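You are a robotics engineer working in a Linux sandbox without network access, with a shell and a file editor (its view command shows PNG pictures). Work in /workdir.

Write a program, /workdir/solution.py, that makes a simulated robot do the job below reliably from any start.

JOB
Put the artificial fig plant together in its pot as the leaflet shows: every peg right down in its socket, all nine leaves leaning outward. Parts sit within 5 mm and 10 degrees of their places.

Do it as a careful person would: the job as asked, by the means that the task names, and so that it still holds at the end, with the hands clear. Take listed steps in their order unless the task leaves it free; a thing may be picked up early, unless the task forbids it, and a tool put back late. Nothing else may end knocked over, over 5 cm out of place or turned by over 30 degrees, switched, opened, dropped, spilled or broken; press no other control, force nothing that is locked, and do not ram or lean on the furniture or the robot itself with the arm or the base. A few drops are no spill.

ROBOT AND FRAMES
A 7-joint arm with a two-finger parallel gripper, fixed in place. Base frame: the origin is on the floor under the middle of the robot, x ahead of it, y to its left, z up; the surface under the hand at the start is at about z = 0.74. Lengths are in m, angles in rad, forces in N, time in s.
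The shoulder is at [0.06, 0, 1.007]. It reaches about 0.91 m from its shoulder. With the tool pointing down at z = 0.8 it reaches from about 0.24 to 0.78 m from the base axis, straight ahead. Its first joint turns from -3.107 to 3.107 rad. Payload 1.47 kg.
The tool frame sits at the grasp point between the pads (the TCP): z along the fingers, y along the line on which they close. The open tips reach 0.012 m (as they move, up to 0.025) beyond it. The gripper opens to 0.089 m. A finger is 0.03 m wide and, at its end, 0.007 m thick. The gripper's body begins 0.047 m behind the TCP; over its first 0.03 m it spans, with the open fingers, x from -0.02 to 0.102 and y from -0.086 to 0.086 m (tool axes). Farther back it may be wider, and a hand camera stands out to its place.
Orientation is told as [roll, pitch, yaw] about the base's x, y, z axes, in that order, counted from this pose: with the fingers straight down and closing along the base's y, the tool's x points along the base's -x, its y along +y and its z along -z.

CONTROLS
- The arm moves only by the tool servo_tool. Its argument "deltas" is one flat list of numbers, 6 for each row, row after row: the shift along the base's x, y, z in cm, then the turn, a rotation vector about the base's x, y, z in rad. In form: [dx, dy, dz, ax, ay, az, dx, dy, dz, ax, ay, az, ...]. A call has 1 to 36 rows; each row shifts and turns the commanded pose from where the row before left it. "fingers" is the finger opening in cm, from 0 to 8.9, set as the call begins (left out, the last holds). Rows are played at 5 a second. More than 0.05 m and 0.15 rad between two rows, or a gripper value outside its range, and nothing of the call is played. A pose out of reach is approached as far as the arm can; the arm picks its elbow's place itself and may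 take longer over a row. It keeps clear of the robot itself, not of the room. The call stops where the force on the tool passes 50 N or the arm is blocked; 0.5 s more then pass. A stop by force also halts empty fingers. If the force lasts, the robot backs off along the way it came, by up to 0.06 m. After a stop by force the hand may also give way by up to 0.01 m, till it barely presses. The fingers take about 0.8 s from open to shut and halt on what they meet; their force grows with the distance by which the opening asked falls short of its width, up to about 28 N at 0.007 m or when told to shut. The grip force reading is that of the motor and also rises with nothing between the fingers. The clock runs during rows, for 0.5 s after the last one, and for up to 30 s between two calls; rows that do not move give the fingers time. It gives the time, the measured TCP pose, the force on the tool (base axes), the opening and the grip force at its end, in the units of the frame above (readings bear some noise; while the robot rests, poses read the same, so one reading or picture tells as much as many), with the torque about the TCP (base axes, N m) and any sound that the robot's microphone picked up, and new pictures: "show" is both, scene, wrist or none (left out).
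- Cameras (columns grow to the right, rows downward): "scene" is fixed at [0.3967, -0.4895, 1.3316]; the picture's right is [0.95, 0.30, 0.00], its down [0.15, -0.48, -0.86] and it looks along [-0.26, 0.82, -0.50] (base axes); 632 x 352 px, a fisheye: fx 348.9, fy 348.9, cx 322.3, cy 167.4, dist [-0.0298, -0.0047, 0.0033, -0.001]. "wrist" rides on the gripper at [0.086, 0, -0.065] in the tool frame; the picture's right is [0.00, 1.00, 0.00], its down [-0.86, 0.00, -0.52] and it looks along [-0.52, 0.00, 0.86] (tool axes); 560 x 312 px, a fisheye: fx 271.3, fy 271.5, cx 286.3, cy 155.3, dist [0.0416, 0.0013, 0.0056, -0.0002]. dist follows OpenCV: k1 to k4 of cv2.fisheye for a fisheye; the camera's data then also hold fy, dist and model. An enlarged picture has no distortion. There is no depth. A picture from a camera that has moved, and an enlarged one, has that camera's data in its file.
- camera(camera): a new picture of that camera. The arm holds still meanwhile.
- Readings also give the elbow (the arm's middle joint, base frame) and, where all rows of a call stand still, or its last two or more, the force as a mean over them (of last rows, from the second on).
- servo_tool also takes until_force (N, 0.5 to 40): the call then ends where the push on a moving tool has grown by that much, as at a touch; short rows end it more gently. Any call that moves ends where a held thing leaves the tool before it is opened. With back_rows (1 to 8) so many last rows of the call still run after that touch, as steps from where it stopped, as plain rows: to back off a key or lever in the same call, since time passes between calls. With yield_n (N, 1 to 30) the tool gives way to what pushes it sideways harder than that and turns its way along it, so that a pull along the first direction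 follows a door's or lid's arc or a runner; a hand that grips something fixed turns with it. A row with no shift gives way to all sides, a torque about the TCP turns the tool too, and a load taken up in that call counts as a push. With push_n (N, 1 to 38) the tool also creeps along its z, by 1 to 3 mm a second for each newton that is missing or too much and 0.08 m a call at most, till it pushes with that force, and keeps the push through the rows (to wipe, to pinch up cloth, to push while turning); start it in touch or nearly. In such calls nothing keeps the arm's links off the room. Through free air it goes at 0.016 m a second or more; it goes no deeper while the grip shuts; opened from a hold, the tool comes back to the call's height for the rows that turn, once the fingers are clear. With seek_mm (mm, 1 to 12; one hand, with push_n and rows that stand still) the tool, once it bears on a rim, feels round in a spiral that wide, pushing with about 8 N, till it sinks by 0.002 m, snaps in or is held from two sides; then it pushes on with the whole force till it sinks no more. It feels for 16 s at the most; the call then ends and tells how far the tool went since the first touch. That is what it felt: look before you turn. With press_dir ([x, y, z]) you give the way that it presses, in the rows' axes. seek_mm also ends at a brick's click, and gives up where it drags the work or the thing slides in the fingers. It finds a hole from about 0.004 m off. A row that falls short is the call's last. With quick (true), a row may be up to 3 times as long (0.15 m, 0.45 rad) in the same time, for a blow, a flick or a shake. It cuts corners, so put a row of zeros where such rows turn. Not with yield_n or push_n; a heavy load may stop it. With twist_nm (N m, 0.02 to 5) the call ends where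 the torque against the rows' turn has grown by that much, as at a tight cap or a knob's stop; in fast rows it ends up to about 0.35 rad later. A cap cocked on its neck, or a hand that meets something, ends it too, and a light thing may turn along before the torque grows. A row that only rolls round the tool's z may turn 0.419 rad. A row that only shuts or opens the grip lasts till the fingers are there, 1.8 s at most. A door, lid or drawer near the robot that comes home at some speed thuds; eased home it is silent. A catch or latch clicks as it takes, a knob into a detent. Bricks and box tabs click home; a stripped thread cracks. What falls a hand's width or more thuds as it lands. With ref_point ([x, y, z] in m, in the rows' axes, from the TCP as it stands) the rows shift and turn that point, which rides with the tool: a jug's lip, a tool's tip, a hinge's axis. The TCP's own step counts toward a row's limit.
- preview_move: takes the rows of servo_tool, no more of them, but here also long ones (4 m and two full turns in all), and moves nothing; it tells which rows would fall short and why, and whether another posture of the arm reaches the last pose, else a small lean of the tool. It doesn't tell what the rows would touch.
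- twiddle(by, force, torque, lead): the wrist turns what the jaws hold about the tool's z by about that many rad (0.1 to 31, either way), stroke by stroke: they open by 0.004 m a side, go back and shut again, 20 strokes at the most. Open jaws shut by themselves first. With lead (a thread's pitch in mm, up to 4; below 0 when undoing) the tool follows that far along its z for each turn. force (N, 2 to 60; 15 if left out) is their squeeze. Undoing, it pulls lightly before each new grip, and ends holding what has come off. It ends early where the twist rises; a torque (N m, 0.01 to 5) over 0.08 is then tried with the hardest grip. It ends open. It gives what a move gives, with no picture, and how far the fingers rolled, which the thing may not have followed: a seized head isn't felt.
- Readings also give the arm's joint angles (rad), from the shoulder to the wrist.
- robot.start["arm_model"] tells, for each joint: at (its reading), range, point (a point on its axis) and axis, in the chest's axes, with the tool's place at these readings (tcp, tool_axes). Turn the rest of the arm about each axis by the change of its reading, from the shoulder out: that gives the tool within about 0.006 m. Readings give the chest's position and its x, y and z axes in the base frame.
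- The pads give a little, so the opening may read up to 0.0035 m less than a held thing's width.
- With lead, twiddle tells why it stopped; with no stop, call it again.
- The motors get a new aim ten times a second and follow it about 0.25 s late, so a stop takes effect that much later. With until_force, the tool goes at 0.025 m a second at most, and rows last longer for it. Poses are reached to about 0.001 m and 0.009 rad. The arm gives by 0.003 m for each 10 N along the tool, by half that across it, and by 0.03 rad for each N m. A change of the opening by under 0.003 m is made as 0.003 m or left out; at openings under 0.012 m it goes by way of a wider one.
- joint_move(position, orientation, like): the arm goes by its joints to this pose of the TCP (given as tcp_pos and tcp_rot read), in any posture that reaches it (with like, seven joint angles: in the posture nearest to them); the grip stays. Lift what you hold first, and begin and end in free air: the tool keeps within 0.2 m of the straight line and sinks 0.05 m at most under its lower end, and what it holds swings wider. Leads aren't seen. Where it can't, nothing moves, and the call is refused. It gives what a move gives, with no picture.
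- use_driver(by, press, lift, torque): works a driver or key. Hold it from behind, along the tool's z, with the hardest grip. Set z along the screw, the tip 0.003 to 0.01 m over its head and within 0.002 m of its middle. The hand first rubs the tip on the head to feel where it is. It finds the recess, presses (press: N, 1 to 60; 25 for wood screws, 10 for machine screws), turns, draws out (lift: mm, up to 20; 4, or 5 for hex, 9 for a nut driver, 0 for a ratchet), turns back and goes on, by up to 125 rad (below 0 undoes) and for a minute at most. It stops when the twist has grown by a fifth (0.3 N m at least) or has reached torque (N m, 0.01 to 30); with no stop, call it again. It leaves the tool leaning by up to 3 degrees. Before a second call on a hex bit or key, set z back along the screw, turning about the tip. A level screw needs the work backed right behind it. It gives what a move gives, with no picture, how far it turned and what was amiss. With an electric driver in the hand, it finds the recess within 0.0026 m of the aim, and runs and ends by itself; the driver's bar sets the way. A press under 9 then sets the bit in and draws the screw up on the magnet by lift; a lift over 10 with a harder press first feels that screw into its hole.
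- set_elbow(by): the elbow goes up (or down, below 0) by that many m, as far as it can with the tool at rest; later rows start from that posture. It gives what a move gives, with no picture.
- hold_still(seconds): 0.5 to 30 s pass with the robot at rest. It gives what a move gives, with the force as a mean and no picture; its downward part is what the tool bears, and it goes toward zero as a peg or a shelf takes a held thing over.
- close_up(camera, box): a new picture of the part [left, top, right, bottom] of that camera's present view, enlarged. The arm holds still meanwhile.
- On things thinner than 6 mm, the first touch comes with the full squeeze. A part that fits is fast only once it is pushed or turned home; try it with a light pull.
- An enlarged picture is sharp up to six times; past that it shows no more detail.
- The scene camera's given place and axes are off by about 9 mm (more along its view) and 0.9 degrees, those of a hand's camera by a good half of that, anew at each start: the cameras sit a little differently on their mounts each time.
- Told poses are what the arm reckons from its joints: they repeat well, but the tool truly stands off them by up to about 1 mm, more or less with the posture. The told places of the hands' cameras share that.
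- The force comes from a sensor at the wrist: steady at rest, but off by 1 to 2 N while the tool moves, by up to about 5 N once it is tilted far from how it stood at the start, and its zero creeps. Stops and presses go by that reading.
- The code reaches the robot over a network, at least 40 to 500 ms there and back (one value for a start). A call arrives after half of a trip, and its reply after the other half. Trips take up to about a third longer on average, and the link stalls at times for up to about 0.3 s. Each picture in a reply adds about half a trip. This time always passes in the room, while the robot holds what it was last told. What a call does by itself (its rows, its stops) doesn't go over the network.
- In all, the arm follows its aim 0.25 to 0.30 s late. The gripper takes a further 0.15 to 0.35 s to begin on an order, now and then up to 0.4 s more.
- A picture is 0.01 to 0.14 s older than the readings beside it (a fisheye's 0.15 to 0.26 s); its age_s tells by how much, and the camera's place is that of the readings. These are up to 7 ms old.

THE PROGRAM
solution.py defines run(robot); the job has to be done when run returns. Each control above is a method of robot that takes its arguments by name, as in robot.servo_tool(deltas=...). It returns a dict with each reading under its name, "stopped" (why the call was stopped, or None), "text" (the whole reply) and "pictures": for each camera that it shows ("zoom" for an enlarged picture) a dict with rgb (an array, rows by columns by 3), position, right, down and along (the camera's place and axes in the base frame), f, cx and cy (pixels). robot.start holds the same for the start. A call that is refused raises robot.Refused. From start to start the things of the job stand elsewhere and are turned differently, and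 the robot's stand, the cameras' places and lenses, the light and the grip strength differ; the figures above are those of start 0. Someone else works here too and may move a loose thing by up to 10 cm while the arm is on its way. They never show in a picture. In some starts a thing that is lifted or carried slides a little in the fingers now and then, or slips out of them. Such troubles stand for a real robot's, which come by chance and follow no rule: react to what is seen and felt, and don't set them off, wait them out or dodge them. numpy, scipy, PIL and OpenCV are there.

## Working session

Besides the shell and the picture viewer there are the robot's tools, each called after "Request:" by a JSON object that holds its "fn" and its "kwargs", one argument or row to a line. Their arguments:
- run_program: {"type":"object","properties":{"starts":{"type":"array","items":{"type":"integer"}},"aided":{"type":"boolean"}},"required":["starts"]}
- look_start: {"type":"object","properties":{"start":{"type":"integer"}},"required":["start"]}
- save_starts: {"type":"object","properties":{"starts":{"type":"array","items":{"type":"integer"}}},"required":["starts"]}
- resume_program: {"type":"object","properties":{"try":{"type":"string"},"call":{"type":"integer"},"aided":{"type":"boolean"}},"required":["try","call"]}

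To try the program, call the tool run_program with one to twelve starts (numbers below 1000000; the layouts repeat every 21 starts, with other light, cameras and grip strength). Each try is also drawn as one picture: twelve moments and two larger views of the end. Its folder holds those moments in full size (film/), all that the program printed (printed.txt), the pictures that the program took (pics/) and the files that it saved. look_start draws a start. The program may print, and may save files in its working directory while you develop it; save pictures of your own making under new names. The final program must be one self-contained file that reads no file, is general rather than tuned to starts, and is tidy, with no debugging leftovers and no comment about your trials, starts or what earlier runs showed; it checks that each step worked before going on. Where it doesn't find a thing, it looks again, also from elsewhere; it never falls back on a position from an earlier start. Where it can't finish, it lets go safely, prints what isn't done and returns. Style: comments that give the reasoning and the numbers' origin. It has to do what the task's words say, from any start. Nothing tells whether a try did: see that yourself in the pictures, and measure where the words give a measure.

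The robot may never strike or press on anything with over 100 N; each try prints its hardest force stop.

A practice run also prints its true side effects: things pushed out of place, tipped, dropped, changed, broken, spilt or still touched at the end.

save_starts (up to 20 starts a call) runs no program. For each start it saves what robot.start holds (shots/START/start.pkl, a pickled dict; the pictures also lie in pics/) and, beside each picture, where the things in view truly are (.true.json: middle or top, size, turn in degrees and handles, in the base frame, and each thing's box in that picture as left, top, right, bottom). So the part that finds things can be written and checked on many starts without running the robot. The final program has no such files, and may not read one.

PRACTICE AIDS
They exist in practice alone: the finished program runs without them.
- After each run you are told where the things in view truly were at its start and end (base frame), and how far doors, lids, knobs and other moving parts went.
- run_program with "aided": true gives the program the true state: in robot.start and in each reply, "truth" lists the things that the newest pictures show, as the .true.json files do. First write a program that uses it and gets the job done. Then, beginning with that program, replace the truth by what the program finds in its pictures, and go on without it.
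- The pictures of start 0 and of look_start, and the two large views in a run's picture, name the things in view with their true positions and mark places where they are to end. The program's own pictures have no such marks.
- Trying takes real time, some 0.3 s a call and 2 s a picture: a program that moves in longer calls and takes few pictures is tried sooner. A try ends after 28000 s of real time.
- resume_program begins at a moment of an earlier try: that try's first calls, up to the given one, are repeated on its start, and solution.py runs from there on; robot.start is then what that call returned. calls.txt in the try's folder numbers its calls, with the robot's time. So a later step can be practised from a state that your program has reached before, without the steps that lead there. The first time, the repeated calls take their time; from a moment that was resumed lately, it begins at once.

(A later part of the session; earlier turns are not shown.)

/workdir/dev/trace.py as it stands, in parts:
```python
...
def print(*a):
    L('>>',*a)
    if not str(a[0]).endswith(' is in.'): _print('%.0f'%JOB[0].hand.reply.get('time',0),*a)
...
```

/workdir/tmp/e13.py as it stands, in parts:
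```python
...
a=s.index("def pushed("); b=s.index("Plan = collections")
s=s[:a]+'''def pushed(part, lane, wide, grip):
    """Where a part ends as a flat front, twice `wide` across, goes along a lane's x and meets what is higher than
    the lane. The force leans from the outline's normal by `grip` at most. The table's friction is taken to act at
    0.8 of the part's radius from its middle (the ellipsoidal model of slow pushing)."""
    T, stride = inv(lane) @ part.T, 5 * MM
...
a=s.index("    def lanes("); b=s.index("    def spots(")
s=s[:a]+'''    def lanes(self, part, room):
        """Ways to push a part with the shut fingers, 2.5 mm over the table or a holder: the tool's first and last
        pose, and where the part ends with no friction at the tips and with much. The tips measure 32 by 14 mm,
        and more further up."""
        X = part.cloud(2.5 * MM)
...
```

Request:
{"fn": "run_program", "kwargs": {
  "starts": [153,154,155,156,157,158,160,161,162,163]
}}

```text
start 153: the program ran to its end; ended at 2164 s after 1506 calls; force stops 0; side effects: none; picture: runs/048_start153/film.png
truly, at the start (base frame, m): white plant pot middle [0.55, -0.061, 0.784], turned -92.0 degrees; gravel bed middle [0.407, -0.06, 0.748], turned 157.0 degrees; long trunk piece middle [0.388, 0.425, 0.782], turned -109.0 degrees; large plastic leaf middle [0.657, 0.121, 0.744], turned -78.0 degrees; large plastic leaf middle [0.581, 0.255, 0.797], turned 0.0 degrees; large plastic leaf middle [0.728, 0.412, 0.744], turned -5.0 degrees; medium trunk piece middle [0.456, 0.23, 0.782], turned 71.0 degrees; medium plastic leaf middle [0.612, -0.249, 0.752], turned -76.0 degrees; medium plastic leaf middle [0.586, -0.335, 0.754], turned 148.0 degrees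; medium plastic leaf middle [0.585, -0.468, 0.753], turned 156.0 degrees; short trunk piece middle [0.393, 0.064, 0.774], turned 93.0 degrees; small plastic leaf middle [0.383, -0.24, 0.744], turned 15.0 degrees; small plastic leaf middle [0.31, -0.31, 0.744], turned 114.0 degrees; small plastic leaf middle [0.488, -0.371, 0.797], turned -4.0 degrees; plastic bud middle [0.457, -0.434, 0.784], turned -94.0 degrees; stem holder middle [0.475, 0.255, 0.753], turned -90.0 degrees
truly, at the end (base frame, m): white plant pot middle [0.55, -0.06, 0.784], turned -94.0 degrees; gravel bed middle [0.55, -0.059, 0.82], turned 117.0 degrees; long trunk piece middle [0.541, -0.054, 0.851], turned 146.0 degrees; large plastic leaf middle [0.627, -0.017, 0.912], turned 26.0 degrees; large plastic leaf middle [0.471, -0.007, 0.905], turned 146.0 degrees; large plastic leaf middle [0.539, -0.147, 0.912], turned -94.0 degrees; medium trunk piece middle [0.517, -0.068, 0.858], turned 84.0 degrees; medium plastic leaf middle [0.484, -0.096, 0.928], turned -97.0 degrees; medium plastic leaf middle [0.443, -0.013, 0.855], turned 156.0 degrees; medium plastic leaf middle [0.548, 0.003, 0.908], turned 33.0 degrees; short trunk piece middle [0.672, 0.203, 0.756], turned -147.0 degrees; small plastic leaf middle [0.672, 0.276, 0.751], turned 51.0 degrees; small plastic leaf middle [0.608, 0.219, 0.752], turned -150.0 degrees; small plastic leaf middle [0.653, 0.232, 0.819], turned -48.0 degrees; plastic bud middle [0.457, -0.434, 0.784], turned -94.0 degrees; stem holder middle [0.475, 0.255, 0.753], turned -90.0 degrees
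The gravel bed is in.
The long trunk is in.
The large leaf is in.
The large leaf is in.
The large leaf is in.
Setback: the medium trunk slipped out of the fingers.
The medium trunk is in.
The medium leaf is in.
The medium leaf is in.
The medium leaf is in.
Setback: the short trunk has moved.
Setback: the short trunk slipped out of the fingers.
The short trunk is in.
The small leaf is in.
Setback: the small leaf slipped out of the fingers.
The small leaf is in.
Setback: the plant is not where it was.
Setback: not in place: small leaf, small leaf, short trunk, medium leaf, medium leaf, medium leaf, medium trunk.
Setback: the arm stopped short.
Setback: the arm stopped short.
Setback: not found: medium trunk, medium leaf, medium leaf.
Setback: not found: medium trunk, medium leaf, medium leaf, medium leaf, small leaf.
Not done. Still to be put in: medium trunk, medium leaf, medium leaf, medium leaf, short trunk, small leaf, small leaf, small leaf, bud

start 154: the program ran to its end; ended at 1337 s after 891 calls; force stops 0; side effects: none; picture: runs/048_start154/film.png
truly, at the start (base frame, m): white plant pot middle [0.505, 0.089, 0.784], turned -78.0 degrees; gravel bed middle [0.672, 0.077, 0.748], turned -102.0 degrees; long trunk piece middle [0.359, 0.187, 0.782], turned -132.0 degrees; large plastic leaf middle [0.619, 0.257, 0.749], turned -23.0 degrees; large plastic leaf middle [0.692, 0.357, 0.797], turned -14.0 degrees; large plastic leaf middle [0.679, 0.501, 0.744], turned 147.0 degrees; medium trunk piece middle [0.571, 0.409, 0.782], turned -106.0 degrees; medium plastic leaf middle [0.574, -0.129, 0.744], turned 132.0 degrees; medium plastic leaf middle [0.598, -0.281, 0.747], turned 26.0 degrees; medium plastic leaf middle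 [0.571, -0.422, 0.744], turned -137.0 degrees; short trunk piece middle [0.327, 0.312, 0.774], turned -112.0 degrees; small plastic leaf middle [0.467, -0.092, 0.754], turned 77.0 degrees; small plastic leaf middle [0.422, -0.236, 0.797], turned 2.0 degrees; small plastic leaf middle [0.324, -0.3, 0.744], turned -98.0 degrees; plastic bud middle [0.4, -0.365, 0.784], turned -88.0 degrees; stem holder middle [0.47, -0.267, 0.753], turned -88.0 degrees
truly, at the end (base frame, m): white plant pot middle [0.505, 0.089, 0.784], turned -78.0 degrees; gravel bed middle [0.505, 0.089, 0.82], turned -83.0 degrees; long trunk piece middle [0.497, 0.091, 0.851], turned 162.0 degrees; large plastic leaf middle [0.572, 0.149, 0.909], turned 42.0 degrees; large plastic leaf middle [0.419, 0.116, 0.909], turned 162.0 degrees; large plastic leaf middle [0.524, 0.001, 0.909], turned -78.0 degrees; medium trunk piece middle [0.504, 0.096, 0.91], turned -78.0 degrees; medium plastic leaf middle [0.571, 0.066, 0.967], turned -18.0 degrees; medium plastic leaf middle [0.49, 0.156, 0.967], turned 102.0 degrees; medium plastic leaf middle [0.454, 0.042, 0.967], turned -138.0 degrees; short trunk piece middle [0.511, 0.093, 0.961], turned 41.0 degrees; small plastic leaf middle [0.515, 0.039, 1.011], turned -79.0 degrees; small plastic leaf middle [0.544, 0.123, 1.011], turned 41.0 degrees; small plastic leaf middle [0.458, 0.105, 1.011], turned 161.0 degrees; plastic bud middle [0.506, 0.088, 1.013], turned -2.0 degrees
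The gravel bed is in.
The long trunk is in.
The large leaf is in.
The large leaf is in.
The large leaf is in.
Setback: not where it was: medium trunk.
Setback: the plant is not where it was.
The medium trunk is in.
The medium leaf is in.
The medium leaf is in.
The medium leaf is in.
The short trunk is in.
The small leaf is in.
Setback: the small leaf did not stay as it was put down.
Setback: the small leaf slipped out of the fingers.
The small leaf is in.
The small leaf is in.
The bud is in.
The plant is complete.

start 155: the program ran to its end; ended at 1196 s after 858 calls; force stops 0; side effects: none; picture: runs/048_start155/film.png
truly, at the start (base frame, m): white plant pot middle [0.521, 0.091, 0.784], turned 23.0 degrees; gravel bed middle [0.324, 0.067, 0.748], turned -57.0 degrees; long trunk piece middle [0.299, 0.19, 0.782], turned 16.0 degrees; large plastic leaf middle [0.595, 0.233, 0.744], turned 177.0 degrees; large plastic leaf middle [0.531, 0.355, 0.797], turned 0.0 degrees; large plastic leaf middle [0.7, 0.425, 0.744], turned -9.0 degrees; medium trunk piece middle [0.398, 0.561, 0.778], turned 41.0 degrees; medium plastic leaf middle [0.556, -0.176, 0.8], turned 7.0 degrees; medium plastic leaf middle [0.565, -0.255, 0.8], turned 7.0 degrees; medium plastic leaf middle [0.574, -0.335, 0.8], turned 7.0 degrees; short trunk piece middle [0.277, 0.504, 0.774], turned -65.0 degrees; small plastic leaf middle [0.242, -0.114, 0.737], turned -130.0 degrees; small plastic leaf middle [0.391, -0.2, 0.759], turned 11.0 degrees; small plastic leaf middle [0.271, -0.31, 0.744], turned 100.0 degrees; plastic bud middle [0.414, -0.369, 0.784], turned -83.0 degrees; stem holder middle [0.475, -0.266, 0.753], turned -83.0 degrees
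truly, at the end (base frame, m): white plant pot middle [0.521, 0.091, 0.784], turned 23.0 degrees; gravel bed middle [0.52, 0.091, 0.82], turned -112.0 degrees; long trunk piece middle [0.529, 0.094, 0.851], turned 22.0 degrees; large plastic leaf middle [0.449, 0.146, 0.909], turned 142.0 degrees; large plastic leaf middle [0.508, 0.002, 0.909], turned -98.0 degrees; large plastic leaf middle [0.604, 0.125, 0.909], turned 22.0 degrees; medium trunk piece middle [0.522, 0.098, 0.91], turned -98.0 degrees; medium plastic leaf middle [0.575, 0.047, 0.967], turned -38.0 degrees; medium plastic leaf middle [0.531, 0.159, 0.967], turned 82.0 degrees; medium plastic leaf middle [0.456, 0.065, 0.967], turned -158.0 degrees; short trunk piece middle [0.527, 0.093, 0.961], turned 19.0 degrees; small plastic leaf middle [0.482, 0.124, 1.011], turned 139.0 degrees; small plastic leaf middle [0.511, 0.041, 1.011], turned -101.0 degrees; small plastic leaf middle [0.569, 0.107, 1.011], turned 19.0 degrees; plastic bud middle [0.521, 0.09, 1.013], turned 88.0 degrees
The gravel bed is in.
Setback: the long trunk has moved.
Setback: the long trunk slipped out of the fingers.
Setback: the long trunk slipped out of the fingers.
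The long trunk is in.
The large leaf is in.
The large leaf is in.
The large leaf is in.
The medium trunk is in.
The medium leaf is in.
The medium leaf is in.
The medium leaf is in.
The short trunk is in.
The small leaf is in.
The small leaf is in.
The small leaf is in.
The bud is in.
The plant is complete.

start 156: the program ran to its end; ended at 1004 s after 784 calls; force stops 0; side effects: none; picture: runs/048_start156/film.png
truly, at the start (base frame, m): white plant pot middle [0.469, 0.012, 0.784], turned 82.0 degrees; gravel bed middle [0.296, -0.035, 0.748], turned -146.0 degrees; long trunk piece middle [0.286, 0.127, 0.782], turned -140.0 degrees; large plastic leaf middle [0.474, 0.146, 0.748], turned -171.0 degrees; large plastic leaf middle [0.531, 0.255, 0.797], turned 0.0 degrees; large plastic leaf middle [0.495, 0.458, 0.744], turned 30.0 degrees; medium trunk piece middle [0.327, 0.455, 0.777], turned 103.0 degrees; medium plastic leaf middle [0.53, -0.189, 0.744], turned -115.0 degrees; medium plastic leaf middle [0.552, -0.312, 0.744], turned -33.0 degrees; medium plastic leaf middle [0.573, -0.483, 0.744], turned -92.0 degrees; short trunk piece middle [0.258, 0.275, 0.774], turned 78.0 degrees; small plastic leaf middle [0.285, -0.191, 0.746], turned -101.0 degrees; small plastic leaf middle [0.402, -0.305, 0.761], turned -64.0 degrees; small plastic leaf middle [0.369, -0.407, 0.759], turned -57.0 degrees; plastic bud middle [0.273, -0.413, 0.784], turned -99.0 degrees; stem holder middle [0.425, 0.255, 0.753], turned -90.0 degrees
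truly, at the end (base frame, m): white plant pot middle [0.469, 0.012, 0.784], turned 82.0 degrees; gravel bed middle [0.468, 0.012, 0.82], turned -121.0 degrees; long trunk piece middle [0.476, 0.007, 0.851], turned -38.0 degrees; large plastic leaf middle [0.481, 0.102, 0.909], turned 82.0 degrees; large plastic leaf middle [0.385, -0.021, 0.909], turned -158.0 degrees; large plastic leaf middle [0.539, -0.043, 0.909], turned -38.0 degrees; medium trunk piece middle [0.468, 0.005, 0.91], turned 82.0 degrees; medium plastic leaf middle [0.533, 0.039, 0.967], turned 22.0 degrees; medium plastic leaf middle [0.458, -0.056, 0.967], turned -98.0 degrees; medium plastic leaf middle [0.415, 0.056, 0.967], turned 142.0 degrees; short trunk piece middle [0.475, 0.009, 0.961], turned -38.0 degrees; small plastic leaf middle [0.423, -0.006, 1.011], turned -158.0 degrees; small plastic leaf middle [0.51, -0.018, 1.011], turned -38.0 degrees; small plastic leaf middle [0.477, 0.063, 1.011], turned 82.0 degrees; plastic bud middle [0.47, 0.013, 1.013], turned -171.0 degrees
The gravel bed is in.
The long trunk is in.
The large leaf is in.
The large leaf is in.
Setback: the large leaf slipped out of the fingers.
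The large leaf is in.
The medium trunk is in.
The medium leaf is in.
The medium leaf is in.
Setback: the medium leaf slipped out of the fingers.
The medium leaf is in.
The short trunk is in.
The small leaf is in.
The small leaf is in.
The small leaf is in.
The bud is in.
The plant is complete.

start 157: the program ran to its end; ended at 858 s after 612 calls; force stops 0; side effects: none; picture: runs/048_start157/film.png
truly, at the start (base frame, m): white plant pot middle [0.448, -0.024, 0.784], turned 176.0 degrees; gravel bed middle [0.295, -0.035, 0.748], turned -92.0 degrees; long trunk piece middle [0.689, 0.357, 0.782], turned 132.0 degrees; large plastic leaf middle [0.487, 0.106, 0.797], turned -12.0 degrees; large plastic leaf middle [0.506, 0.192, 0.797], turned -12.0 degrees; large plastic leaf middle [0.505, 0.311, 0.745], turned -105.0 degrees; medium trunk piece middle [0.364, 0.232, 0.782], turned 92.0 degrees; medium plastic leaf middle [0.548, -0.197, 0.744], turned -4.0 degrees; medium plastic leaf middle [0.581, -0.292, 0.744], turned 85.0 degrees; medium plastic leaf middle [0.484, -0.428, 0.755], turned 147.0 degrees; short trunk piece middle [0.304, 0.454, 0.774], turned 60.0 degrees; small plastic leaf middle [0.416, -0.198, 0.744], turned -43.0 degrees; small plastic leaf middle [0.323, -0.273, 0.757], turned 31.0 degrees; small plastic leaf middle [0.431, -0.314, 0.759], turned 52.0 degrees; plastic bud middle [0.343, -0.47, 0.784], turned -90.0 degrees; stem holder middle [0.402, 0.214, 0.753], turned -102.0 degrees
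truly, at the end (base frame, m): white plant pot middle [0.448, -0.024, 0.784], turned 176.0 degrees; gravel bed middle [0.448, -0.023, 0.82], turned -109.0 degrees; long trunk piece middle [0.453, -0.017, 0.851], turned 56.0 degrees; large plastic leaf middle [0.499, 0.051, 0.909], turned 56.0 degrees; large plastic leaf middle [0.358, -0.017, 0.909], turned 176.0 degrees; large plastic leaf middle [0.487, -0.105, 0.909], turned -64.0 degrees; medium trunk piece middle [0.445, -0.017, 0.91], turned -64.0 degrees; medium plastic leaf middle [0.417, 0.039, 0.967], turned 116.0 degrees; medium plastic leaf middle [0.409, -0.081, 0.967], turned -124.0 degrees; medium plastic leaf middle [0.517, -0.027, 0.967], turned -4.0 degrees; short trunk piece middle [0.451, -0.029, 0.961], turned -65.0 degrees; small plastic leaf middle [0.47, -0.069, 1.011], turned -65.0 degrees; small plastic leaf middle [0.477, 0.018, 1.011], turned 55.0 degrees; small plastic leaf middle [0.397, -0.019, 1.011], turned 175.0 degrees; plastic bud middle [0.448, -0.024, 1.013], turned 118.0 degrees
The gravel bed is in.
The long trunk is in.
The large leaf is in.
The large leaf is in.
The large leaf is in.
The medium trunk is in.
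The medium leaf is in.
The medium leaf is in.
The medium leaf is in.
The short trunk is in.
The small leaf is in.
The small leaf is in.
The small leaf is in.
The bud is in.
The plant is complete.

start 158: the program ran to its end; ended at 893 s after 698 calls; force stops 0; side effects: none; picture: runs/048_start158/film.png
truly, at the start (base frame, m): white plant pot middle [0.544, -0.113, 0.784], turned -164.0 degrees; gravel bed middle [0.248, -0.287, 0.748], turned 102.0 degrees; long trunk piece middle [0.393, 0.051, 0.782], turned 75.0 degrees; large plastic leaf middle [0.621, 0.093, 0.744], turned -122.0 degrees; large plastic leaf middle [0.531, 0.255, 0.797], turned 0.0 degrees; large plastic leaf middle [0.711, 0.291, 0.744], turned -6.0 degrees; medium trunk piece middle [0.4, 0.153, 0.782], turned 19.0 degrees; medium plastic leaf middle [0.612, -0.24, 0.744], turned 17.0 degrees; medium plastic leaf middle [0.518, -0.351, 0.8], turned 1.0 degrees; medium plastic leaf middle [0.476, -0.465, 0.754], turned -177.0 degrees; short trunk piece middle [0.513, 0.068, 0.774], turned 3.0 degrees; small plastic leaf middle [0.385, -0.159, 0.744], turned -40.0 degrees; small plastic leaf middle [0.366, -0.273, 0.759], turned 150.0 degrees; small plastic leaf middle [0.383, -0.385, 0.797], turned 1.0 degrees; plastic bud middle [0.357, -0.45, 0.784], turned -89.0 degrees; stem holder middle [0.428, -0.352, 0.753], turned -89.0 degrees
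truly, at the end (base frame, m): white plant pot middle [0.544, -0.113, 0.784], turned -164.0 degrees; gravel bed middle [0.544, -0.113, 0.82], turned 120.0 degrees; long trunk piece middle [0.546, -0.104, 0.851], turned 76.0 degrees; large plastic leaf middle [0.565, -0.025, 0.909], turned 76.0 degrees; large plastic leaf middle [0.457, -0.138, 0.909], turned -164.0 degrees; large plastic leaf middle [0.608, -0.175, 0.909], turned -44.0 degrees; medium trunk piece middle [0.538, -0.107, 0.91], turned -43.0 degrees; medium plastic leaf middle [0.528, -0.18, 0.967], turned -103.0 degrees; medium plastic leaf middle [0.61, -0.092, 0.967], turned 17.0 degrees; medium plastic leaf middle [0.493, -0.065, 0.967], turned 137.0 degrees; short trunk piece middle [0.549, -0.117, 0.961], turned -42.0 degrees; small plastic leaf middle [0.496, -0.129, 1.011], turned -162.0 degrees; small plastic leaf middle [0.554, -0.063, 1.011], turned 78.0 degrees; small plastic leaf middle [0.582, -0.147, 1.011], turned -42.0 degrees; plastic bud middle [0.544, -0.113, 1.013], turned 68.0 degrees; stem holder middle [0.428, -0.352, 0.753], turned -89.0 degrees
The gravel bed is in.
The long trunk is in.
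Setback: the small leaf slipped out of the fingers.
The large leaf is in.
The large leaf is in.
The large leaf is in.
The medium trunk is in.
The medium leaf is in.
The medium leaf is in.
The medium leaf is in.
The short trunk is in.
The small leaf is in.
The small leaf is in.
The small leaf is in.
The bud is in.
The plant is complete.

start 160: the program ran to its end; ended at 1191 s after 865 calls; force stops 0; side effects: none; picture: runs/048_start160/film.png
truly, at the start (base frame, m): white plant pot middle [0.462, 0.333, 0.784], turned -52.0 degrees; gravel bed middle [0.565, 0.417, 0.748], turned -49.0 degrees; long trunk piece middle [0.529, 0.2, 0.782], turned -165.0 degrees; large plastic leaf middle [0.363, 0.529, 0.797], turned 45.0 degrees; large plastic leaf middle [0.324, 0.659, 0.744], turned 137.0 degrees; large plastic leaf middle [0.254, 0.781, 0.744], turned 58.0 degrees; medium trunk piece middle [0.371, 0.248, 0.777], turned -157.0 degrees; medium plastic leaf middle [0.611, 0.294, 0.744], turned 118.0 degrees; medium plastic leaf middle [0.731, 0.107, 0.8], turned 48.0 degrees; medium plastic leaf middle [0.813, -0.001, 0.755], turned 177.0 degrees; short trunk piece middle [0.064, 0.627, 0.774], turned 53.0 degrees; small plastic leaf middle [0.545, 0.057, 0.759], turned 17.0 degrees; small plastic leaf middle [0.615, 0.027, 0.797], turned 48.0 degrees; small plastic leaf middle [0.744, -0.059, 0.747], turned -55.0 degrees; plastic bud middle [0.692, -0.079, 0.784], turned -42.0 degrees; stem holder middle [0.67, 0.04, 0.753], turned -42.0 degrees
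truly, at the end (base frame, m): white plant pot middle [0.462, 0.333, 0.784], turned -52.0 degrees; gravel bed middle [0.462, 0.333, 0.82], turned -30.0 degrees; long trunk piece middle [0.453, 0.332, 0.851], turned -172.0 degrees; large plastic leaf middle [0.496, 0.417, 0.909], turned 68.0 degrees; large plastic leaf middle [0.372, 0.321, 0.909], turned -172.0 degrees; large plastic leaf middle [0.518, 0.263, 0.909], turned -52.0 degrees; medium trunk piece middle [0.459, 0.327, 0.91], turned 68.0 degrees; medium plastic leaf middle [0.435, 0.27, 0.967], turned -112.0 degrees; medium plastic leaf middle [0.419, 0.388, 0.967], turned 128.0 degrees; medium plastic leaf middle [0.53, 0.343, 0.967], turned 8.0 degrees; short trunk piece middle [0.464, 0.34, 0.961], turned 68.0 degrees; small plastic leaf middle [0.493, 0.294, 1.011], turned -52.0 degrees; small plastic leaf middle [0.48, 0.381, 1.011], turned 68.0 degrees; small plastic leaf middle [0.411, 0.328, 1.011], turned -172.0 degrees; plastic bud middle [0.461, 0.334, 1.013], turned 35.0 degrees
Setback: the gravel bed slipped out of the fingers.
The gravel bed is in.
The long trunk is in.
The large leaf is in.
The large leaf is in.
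The large leaf is in.
The medium trunk is in.
Setback: no free way for the hand.
The medium leaf is in.
The medium leaf is in.
The medium leaf is in.
The short trunk is in.
The small leaf is in.
The small leaf is in.
The small leaf is in.
Setback: the bud is not seen as it was gripped.
Setback: the bud did not stay as it was put down.
The bud is in.
The plant is complete.

start 161: the program ran to its end; ended at 975 s after 755 calls; force stops 0; side effects: none; picture: runs/048_start161/film.png
truly, at the start (base frame, m): white plant pot middle [0.494, 0.076, 0.784], turned 160.0 degrees; gravel bed middle [0.356, 0.084, 0.748], turned -91.0 degrees; long trunk piece middle [0.636, 0.205, 0.782], turned -35.0 degrees; large plastic leaf middle [0.606, 0.347, 0.797], turned -12.0 degrees; large plastic leaf middle [0.624, 0.433, 0.797], turned -12.0 degrees; large plastic leaf middle [0.642, 0.519, 0.797], turned -12.0 degrees; medium trunk piece middle [0.349, 0.411, 0.777], turned -166.0 degrees; medium plastic leaf middle [0.602, -0.056, 0.744], turned 179.0 degrees; medium plastic leaf middle [0.655, -0.156, 0.744], turned 10.0 degrees; medium plastic leaf middle [0.61, -0.328, 0.744], turned 153.0 degrees; short trunk piece middle [0.44, 0.228, 0.774], turned -131.0 degrees; small plastic leaf middle [0.408, -0.071, 0.797], turned -20.0 degrees; small plastic leaf middle [0.386, -0.131, 0.797], turned -20.0 degrees; small plastic leaf middle [0.364, -0.191, 0.797], turned -20.0 degrees; plastic bud middle [0.317, -0.242, 0.784], turned -110.0 degrees
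truly, at the end (base frame, m): white plant pot middle [0.494, 0.076, 0.784], turned 160.0 degrees; gravel bed middle [0.494, 0.076, 0.82], turned -95.0 degrees; long trunk piece middle [0.501, 0.082, 0.851], turned 40.0 degrees; large plastic leaf middle [0.563, 0.134, 0.909], turned 40.0 degrees; large plastic leaf middle [0.409, 0.107, 0.909], turned 160.0 degrees; large plastic leaf middle [0.51, -0.013, 0.909], turned -80.0 degrees; medium trunk piece middle [0.489, 0.071, 0.91], turned 40.0 degrees; medium plastic leaf middle [0.482, 0.144, 0.967], turned 100.0 degrees; medium plastic leaf middle [0.559, 0.053, 0.967], turned -20.0 degrees; medium plastic leaf middle [0.441, 0.031, 0.967], turned -140.0 degrees; short trunk piece middle [0.499, 0.08, 0.961], turned 40.0 degrees; small plastic leaf middle [0.447, 0.093, 1.011], turned 160.0 degrees; small plastic leaf middle [0.533, 0.109, 1.011], turned 40.0 degrees; small plastic leaf middle [0.504, 0.026, 1.011], turned -80.0 degrees; plastic bud middle [0.495, 0.076, 1.013], turned 64.0 degrees; stem holder middle [0.418, -0.177, 0.753], turned -110.0 degrees
Setback: the gravel bed has moved.
The gravel bed is in.
Setback: the long trunk slipped out of the fingers.
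The long trunk is in.
The large leaf is in.
The large leaf is in.
The large leaf is in.
The medium trunk is in.
The medium leaf is in.
The medium leaf is in.
The medium leaf is in.
The short trunk is in.
The small leaf is in.
The small leaf is in.
The small leaf is in.
The bud is in.
The plant is complete.

start 162: the program ran to its end; ended at 1074 s after 692 calls; force stops 0; side effects: none; picture: runs/048_start162/film.png
truly, at the start (base frame, m): white plant pot middle [0.556, 0.36, 0.784], turned 117.0 degrees; gravel bed middle [0.427, 0.223, 0.748], turned -55.0 degrees; long trunk piece middle [0.267, 0.415, 0.787], turned 52.0 degrees; large plastic leaf middle [0.511, 0.556, 0.744], turned 123.0 degrees; large plastic leaf middle [0.288, 0.554, 0.797], turned 40.0 degrees; large plastic leaf middle [0.289, 0.711, 0.744], turned 50.0 degrees; medium trunk piece middle [0.344, 0.321, 0.778], turned 15.0 degrees; medium plastic leaf middle [0.662, 0.262, 0.8], turned 53.0 degrees; medium plastic leaf middle [0.726, 0.213, 0.8], turned 53.0 degrees; medium plastic leaf middle [0.79, 0.165, 0.8], turned 53.0 degrees; short trunk piece middle [0.136, 0.563, 0.778], turned -59.0 degrees; small plastic leaf middle [0.517, 0.042, 0.744], turned -52.0 degrees; small plastic leaf middle [0.614, -0.079, 0.744], turned -76.0 degrees; small plastic leaf middle [0.656, 0.053, 0.759], turned -126.0 degrees; plastic bud middle [0.704, 0.025, 0.784], turned -37.0 degrees; stem holder middle [0.206, 0.487, 0.753], turned -50.0 degrees
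truly, at the end (base frame, m): white plant pot middle [0.556, 0.36, 0.784], turned 117.0 degrees; gravel bed middle [0.556, 0.36, 0.82], turned -145.0 degrees; long trunk piece middle [0.551, 0.353, 0.851], turned -124.0 degrees; large plastic leaf middle [0.646, 0.355, 0.909], turned -3.0 degrees; large plastic leaf middle [0.516, 0.441, 0.909], turned 116.0 degrees; large plastic leaf middle [0.507, 0.285, 0.909], turned -123.0 degrees; medium trunk piece middle [0.56, 0.354, 0.91], turned 116.0 degrees; medium plastic leaf middle [0.487, 0.365, 0.967], turned 176.0 degrees; medium plastic leaf middle [0.586, 0.298, 0.967], turned -64.0 degrees; medium plastic leaf middle [0.594, 0.418, 0.967], turned 56.0 degrees; short trunk piece middle [0.554, 0.366, 0.961], turned 114.0 degrees; small plastic leaf middle [0.607, 0.355, 1.011], turned -6.0 degrees; small plastic leaf middle [0.535, 0.407, 1.011], turned 114.0 degrees; small plastic leaf middle [0.527, 0.319, 1.011], turned -126.0 degrees; plastic bud middle [0.557, 0.36, 1.013], turned 104.0 degrees; stem holder middle [0.672, 0.142, 0.753], turned -37.0 degrees
The gravel bed is in.
The long trunk is in.
The large leaf is in.
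The large leaf is in.
The large leaf is in.
The medium trunk is in.
The medium leaf is in.
The medium leaf is in.
The medium leaf is in.
The short trunk is in.
The small leaf is in.
The small leaf is in.
The small leaf is in.
The bud is in.
The plant is complete.

start 163: the program ran to its end; ended at 1038 s after 781 calls; force stops 0; side effects: none; picture: runs/048_start163/film.png
truly, at the start (base frame, m): white plant pot middle [0.571, 0.126, 0.784], turned -124.0 degrees; gravel bed middle [0.436, 0.048, 0.748], turned -89.0 degrees; long trunk piece middle [0.386, 0.215, 0.782], turned -160.0 degrees; large plastic leaf middle [0.635, 0.313, 0.797], turned 0.0 degrees; large plastic leaf middle [0.635, 0.401, 0.797], turned 0.0 degrees; large plastic leaf middle [0.608, 0.515, 0.744], turned -45.0 degrees; medium trunk piece middle [0.344, 0.475, 0.778], turned -116.0 degrees; medium plastic leaf middle [0.562, -0.093, 0.744], turned 162.0 degrees; medium plastic leaf middle [0.636, -0.269, 0.744], turned -11.0 degrees; medium plastic leaf middle [0.6, -0.359, 0.8], turned 10.0 degrees; short trunk piece middle [0.344, 0.337, 0.774], turned 115.0 degrees; small plastic leaf middle [0.465, -0.048, 0.744], turned 45.0 degrees; small plastic leaf middle [0.497, -0.283, 0.749], turned -86.0 degrees; small plastic leaf middle [0.367, -0.332, 0.754], turned -84.0 degrees; plastic bud middle [0.442, -0.403, 0.784], turned -80.0 degrees; stem holder middle [0.498, -0.296, 0.753], turned -80.0 degrees
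truly, at the end (base frame, m): white plant pot middle [0.571, 0.126, 0.784], turned -124.0 degrees; gravel bed middle [0.571, 0.126, 0.82], turned -168.0 degrees; long trunk piece middle [0.566, 0.119, 0.851], turned -124.0 degrees; large plastic leaf middle [0.531, 0.208, 0.909], turned 116.0 degrees; large plastic leaf middle [0.661, 0.12, 0.909], turned -4.0 degrees; large plastic leaf middle [0.52, 0.052, 0.909], turned -124.0 degrees; medium trunk piece middle [0.575, 0.12, 0.91], turned 117.0 degrees; medium plastic leaf middle [0.609, 0.185, 0.967], turned 57.0 degrees; medium plastic leaf middle [0.502, 0.13, 0.967], turned 177.0 degrees; medium plastic leaf middle [0.602, 0.065, 0.967], turned -63.0 degrees; short trunk piece middle [0.568, 0.132, 0.961], turned 118.0 degrees; small plastic leaf middle [0.547, 0.172, 1.011], turned 118.0 degrees; small plastic leaf middle [0.622, 0.126, 1.011], turned -2.0 degrees; small plastic leaf middle [0.545, 0.083, 1.011], turned -122.0 degrees; plastic bud middle [0.571, 0.127, 1.013], turned 79.0 degrees
The gravel bed is in.
The long trunk is in.
The large leaf is in.
The large leaf is in.
The large leaf is in.
The medium trunk is in.
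The medium leaf is in.
The medium leaf is in.
The medium leaf is in.
The short trunk is in.
The small leaf is in.
Setback: the small leaf cannot go in as it is held.
The small leaf is in.
Setback: the small leaf did not stay as it was put down.
The small leaf is in.
The bud is in.
The plant is complete.
```

View /workdir/runs/048_start153/film.png

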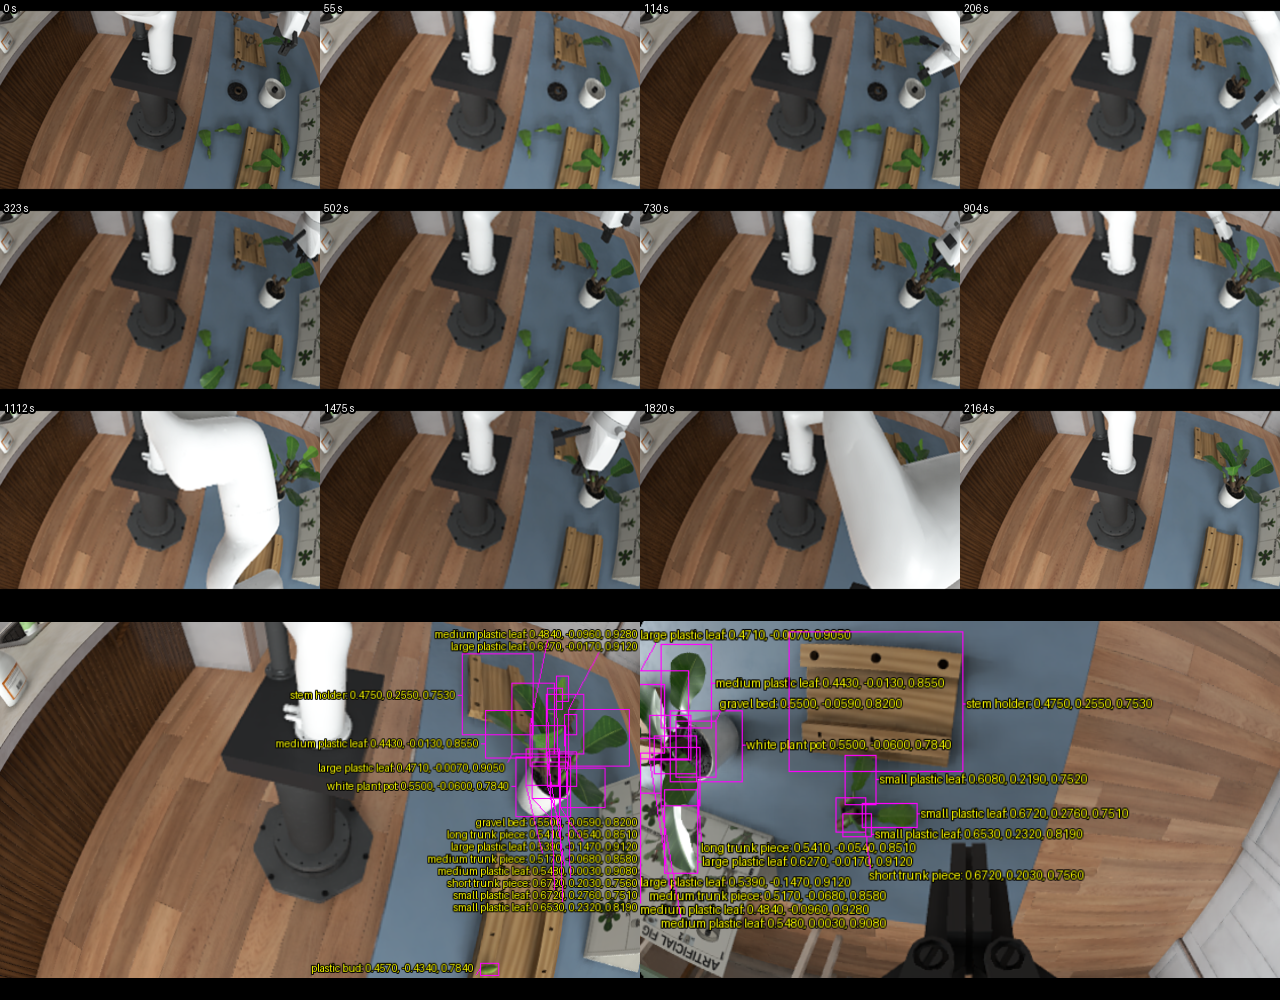

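View /workdir/runs/048_start160/film.png

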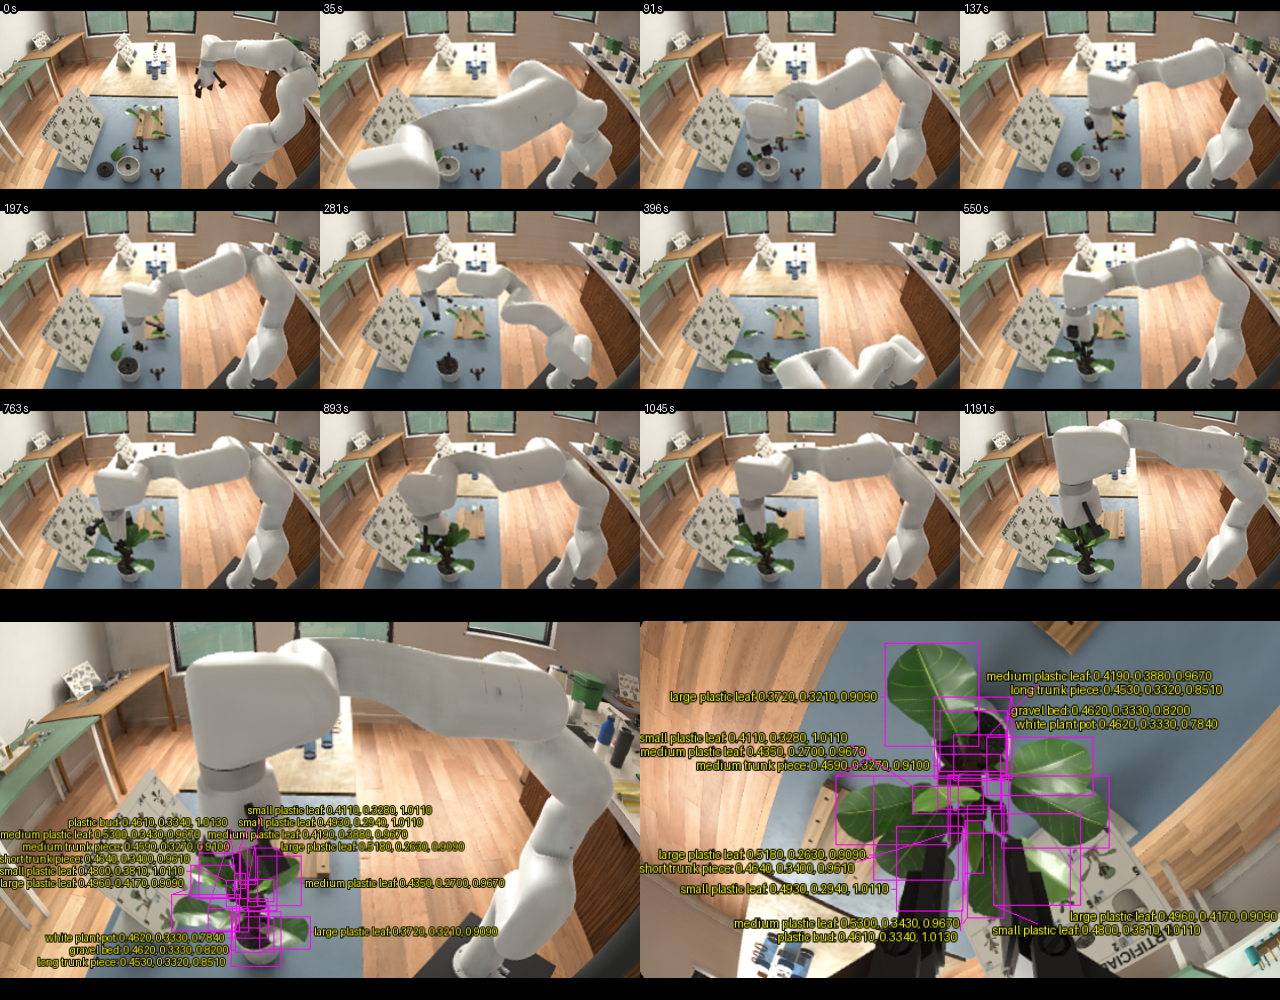

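```bash
cd /workdir; cmp solution.py runs/048_start153/solution.py && echo same; head -c 1500 solution.py; echo; grep -n -i -E "start [0-9]|trial|earlier run|debug" solution.py | head; ls runs/048_start153 runs/048_start153/pics | head -16; ls runs/048_start153/pics | wc -l; grep -n -i -E "stop|thud|sound" runs/048_start153/calls.txt | cut -c1-200 | tail -12; sed -n 1,2p runs/048_start153/calls.txt | cut -c1-200; grep -c "slipped" runs/048*/printed.txt
```

```text
same
"""Puts the artificial fig plant together in its pot, in the leaflet's order.

The wrist camera sweeps the table, and every thing is found by laying a mesh of it on the edges in the pictures.
For each part a grasp is chosen together with its seat; a part that cannot go in as it lies is first put down
another way round. Over the socket, part and plant are measured in one picture, the peg is pushed down until the
force rises, and another picture checks that it sits. After a slip, a moved thing or a failed check the program
looks again and goes on from what it sees.
"""
import collections
import contextlib
import copy
import functools
import itertools

import cv2
import numpy as np
from scipy import ndimage
from scipy.spatial import cKDTree
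from scipy.spatial.transform import Rotation

MM = 1e-3
DEG = np.pi / 180
UP = np.array([0.0, 0.0, 1.0])
DOWN = np.diag([-1.0, 1.0, -1.0])  # the tool's axes at roll = pitch = yaw = 0


# ---------------------------------------------------------------- rigid motions (4 x 4 matrices, metres)

def pose(R=np.eye(3), p=(0, 0, 0)):
    T = np.eye(4)
    T[:3, :3], T[:3, 3] = R, p
    return T


def rot(vector):
    return cv2.Rodrigues(np.asarray(vector, float))[0]


def rotvec(R):
    return Rotation.from_matrix(R).as_rotvec()


def shift(x=0.0, y=0.0, z=0.0):
    return pose(p=(x, y, z))


def turn(x=0.0, y=0.0, z=0.0):
    return pose(rot((x, y, z)))


def twist(six):
    return pose(rot(six[3:]), six[:3])


def inv(T):
    return pose(T[:3, :3
847:        trials = []
850:            trials.append((self.calibrate([self.lens]) - 0.002 * abs(slide), self.mount))
851:        self.mount = max(trials, key=lambda trial: trial[0])[1]
1294:        trial = thing.at(thing.T)
1295:        agrees = settle(trial, [view], [t for t in self.things if t is not thing], 4 * MM, starts=8, count=200)
1296:        return agrees < 0.4 and sum(t.silhouette.sum() for t in trial.traces) > 50
1827:        start, trials = self.pot.T, []
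1833:            trials.append((agrees, self.pot.T))
1836:        self.pot.T = max(trials, key=lambda trial: trial[0])[1]
runs/048_start153:
calls.txt
film
film.png
pics
printed.txt
solution.py

runs/048_start153/pics:
000_scene.json
000_scene.png
000_wrist.json
000_wrist.png
006_wrist.json
006_wrist.png
009_wrist.json
938
1 2.6 s servo_tool
2 8.6 s joint_move
runs/048_start153/printed.txt:3
runs/048_start154/printed.txt:1
runs/048_start155/printed.txt:2
runs/048_start156/printed.txt:2
runs/048_start157/printed.txt:0
runs/048_start158/printed.txt:1
runs/048_start160/printed.txt:1
runs/048_start161/printed.txt:1
runs/048_start162/printed.txt:0
runs/048_start163/printed.txt:0
```

```bash
cd /workdir && python - <<'E'
import cv2,numpy as np,glob,re,os
D='runs/048_start153/'
t={int(l.split()[0]):float(l.split()[1]) for l in open(D+'calls.txt') if l[0].isdigit()}
P=[(int(os.path.basename(f).split('_')[0]),f) for f in glob.glob(D+'pics/*.png')]
P=sorted(p for p in P if 1150<t.get(p[0],0)<1345)
print(len(P)); P=P[::max(1,len(P)//42+1)][:42]
ims=[]
for n,f in P:
    im=cv2.resize(cv2.imread(f),(300,168)); cv2.putText(im,'%d %.0fs'%(n,t[n]),(3,14),0,0.5,(0,255,255),1); ims.append(im)
while len(ims)%6: ims.append(ims[0]*0)
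cv2.imwrite('tmp/a.png',np.vstack([np.hstack(ims[k:k+6]) for k in range(0,len(ims),6)]))
E
```

```text
37
```

View /workdir/tmp/a.png

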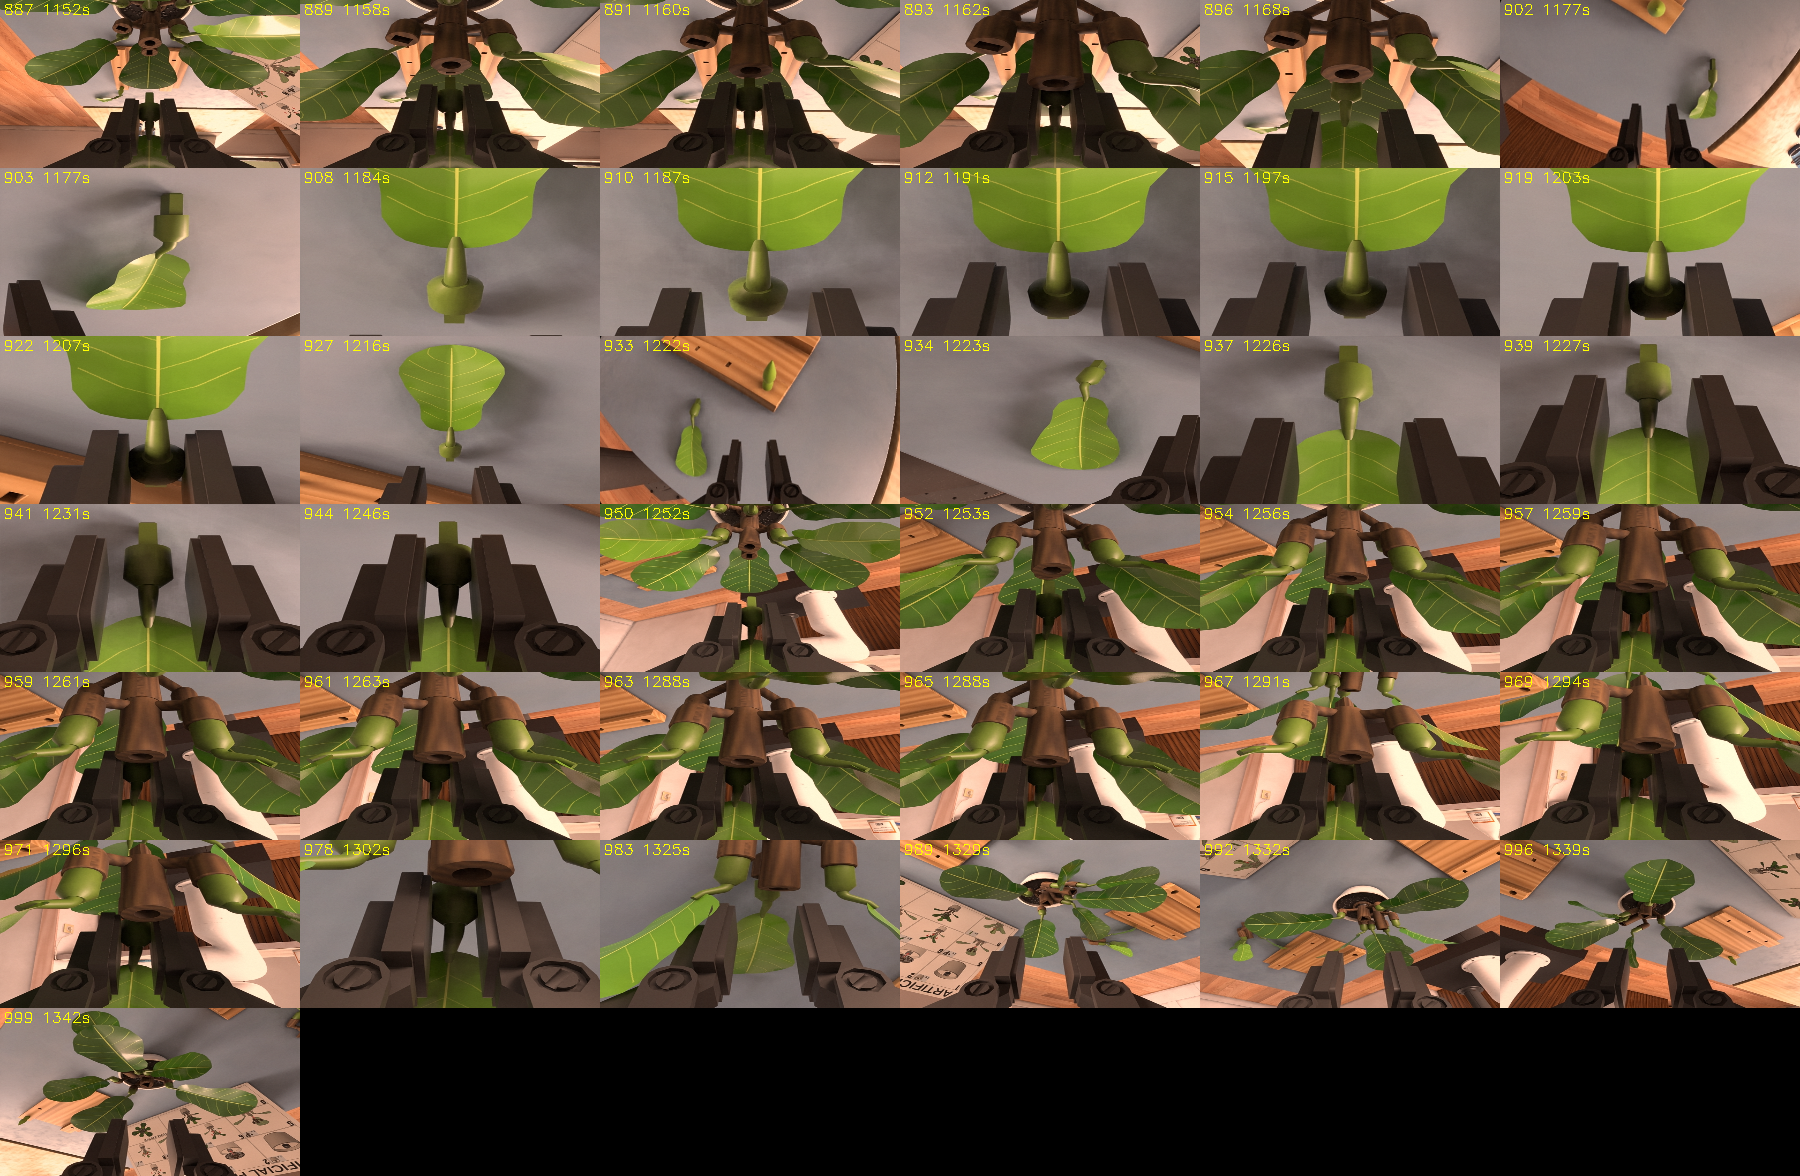

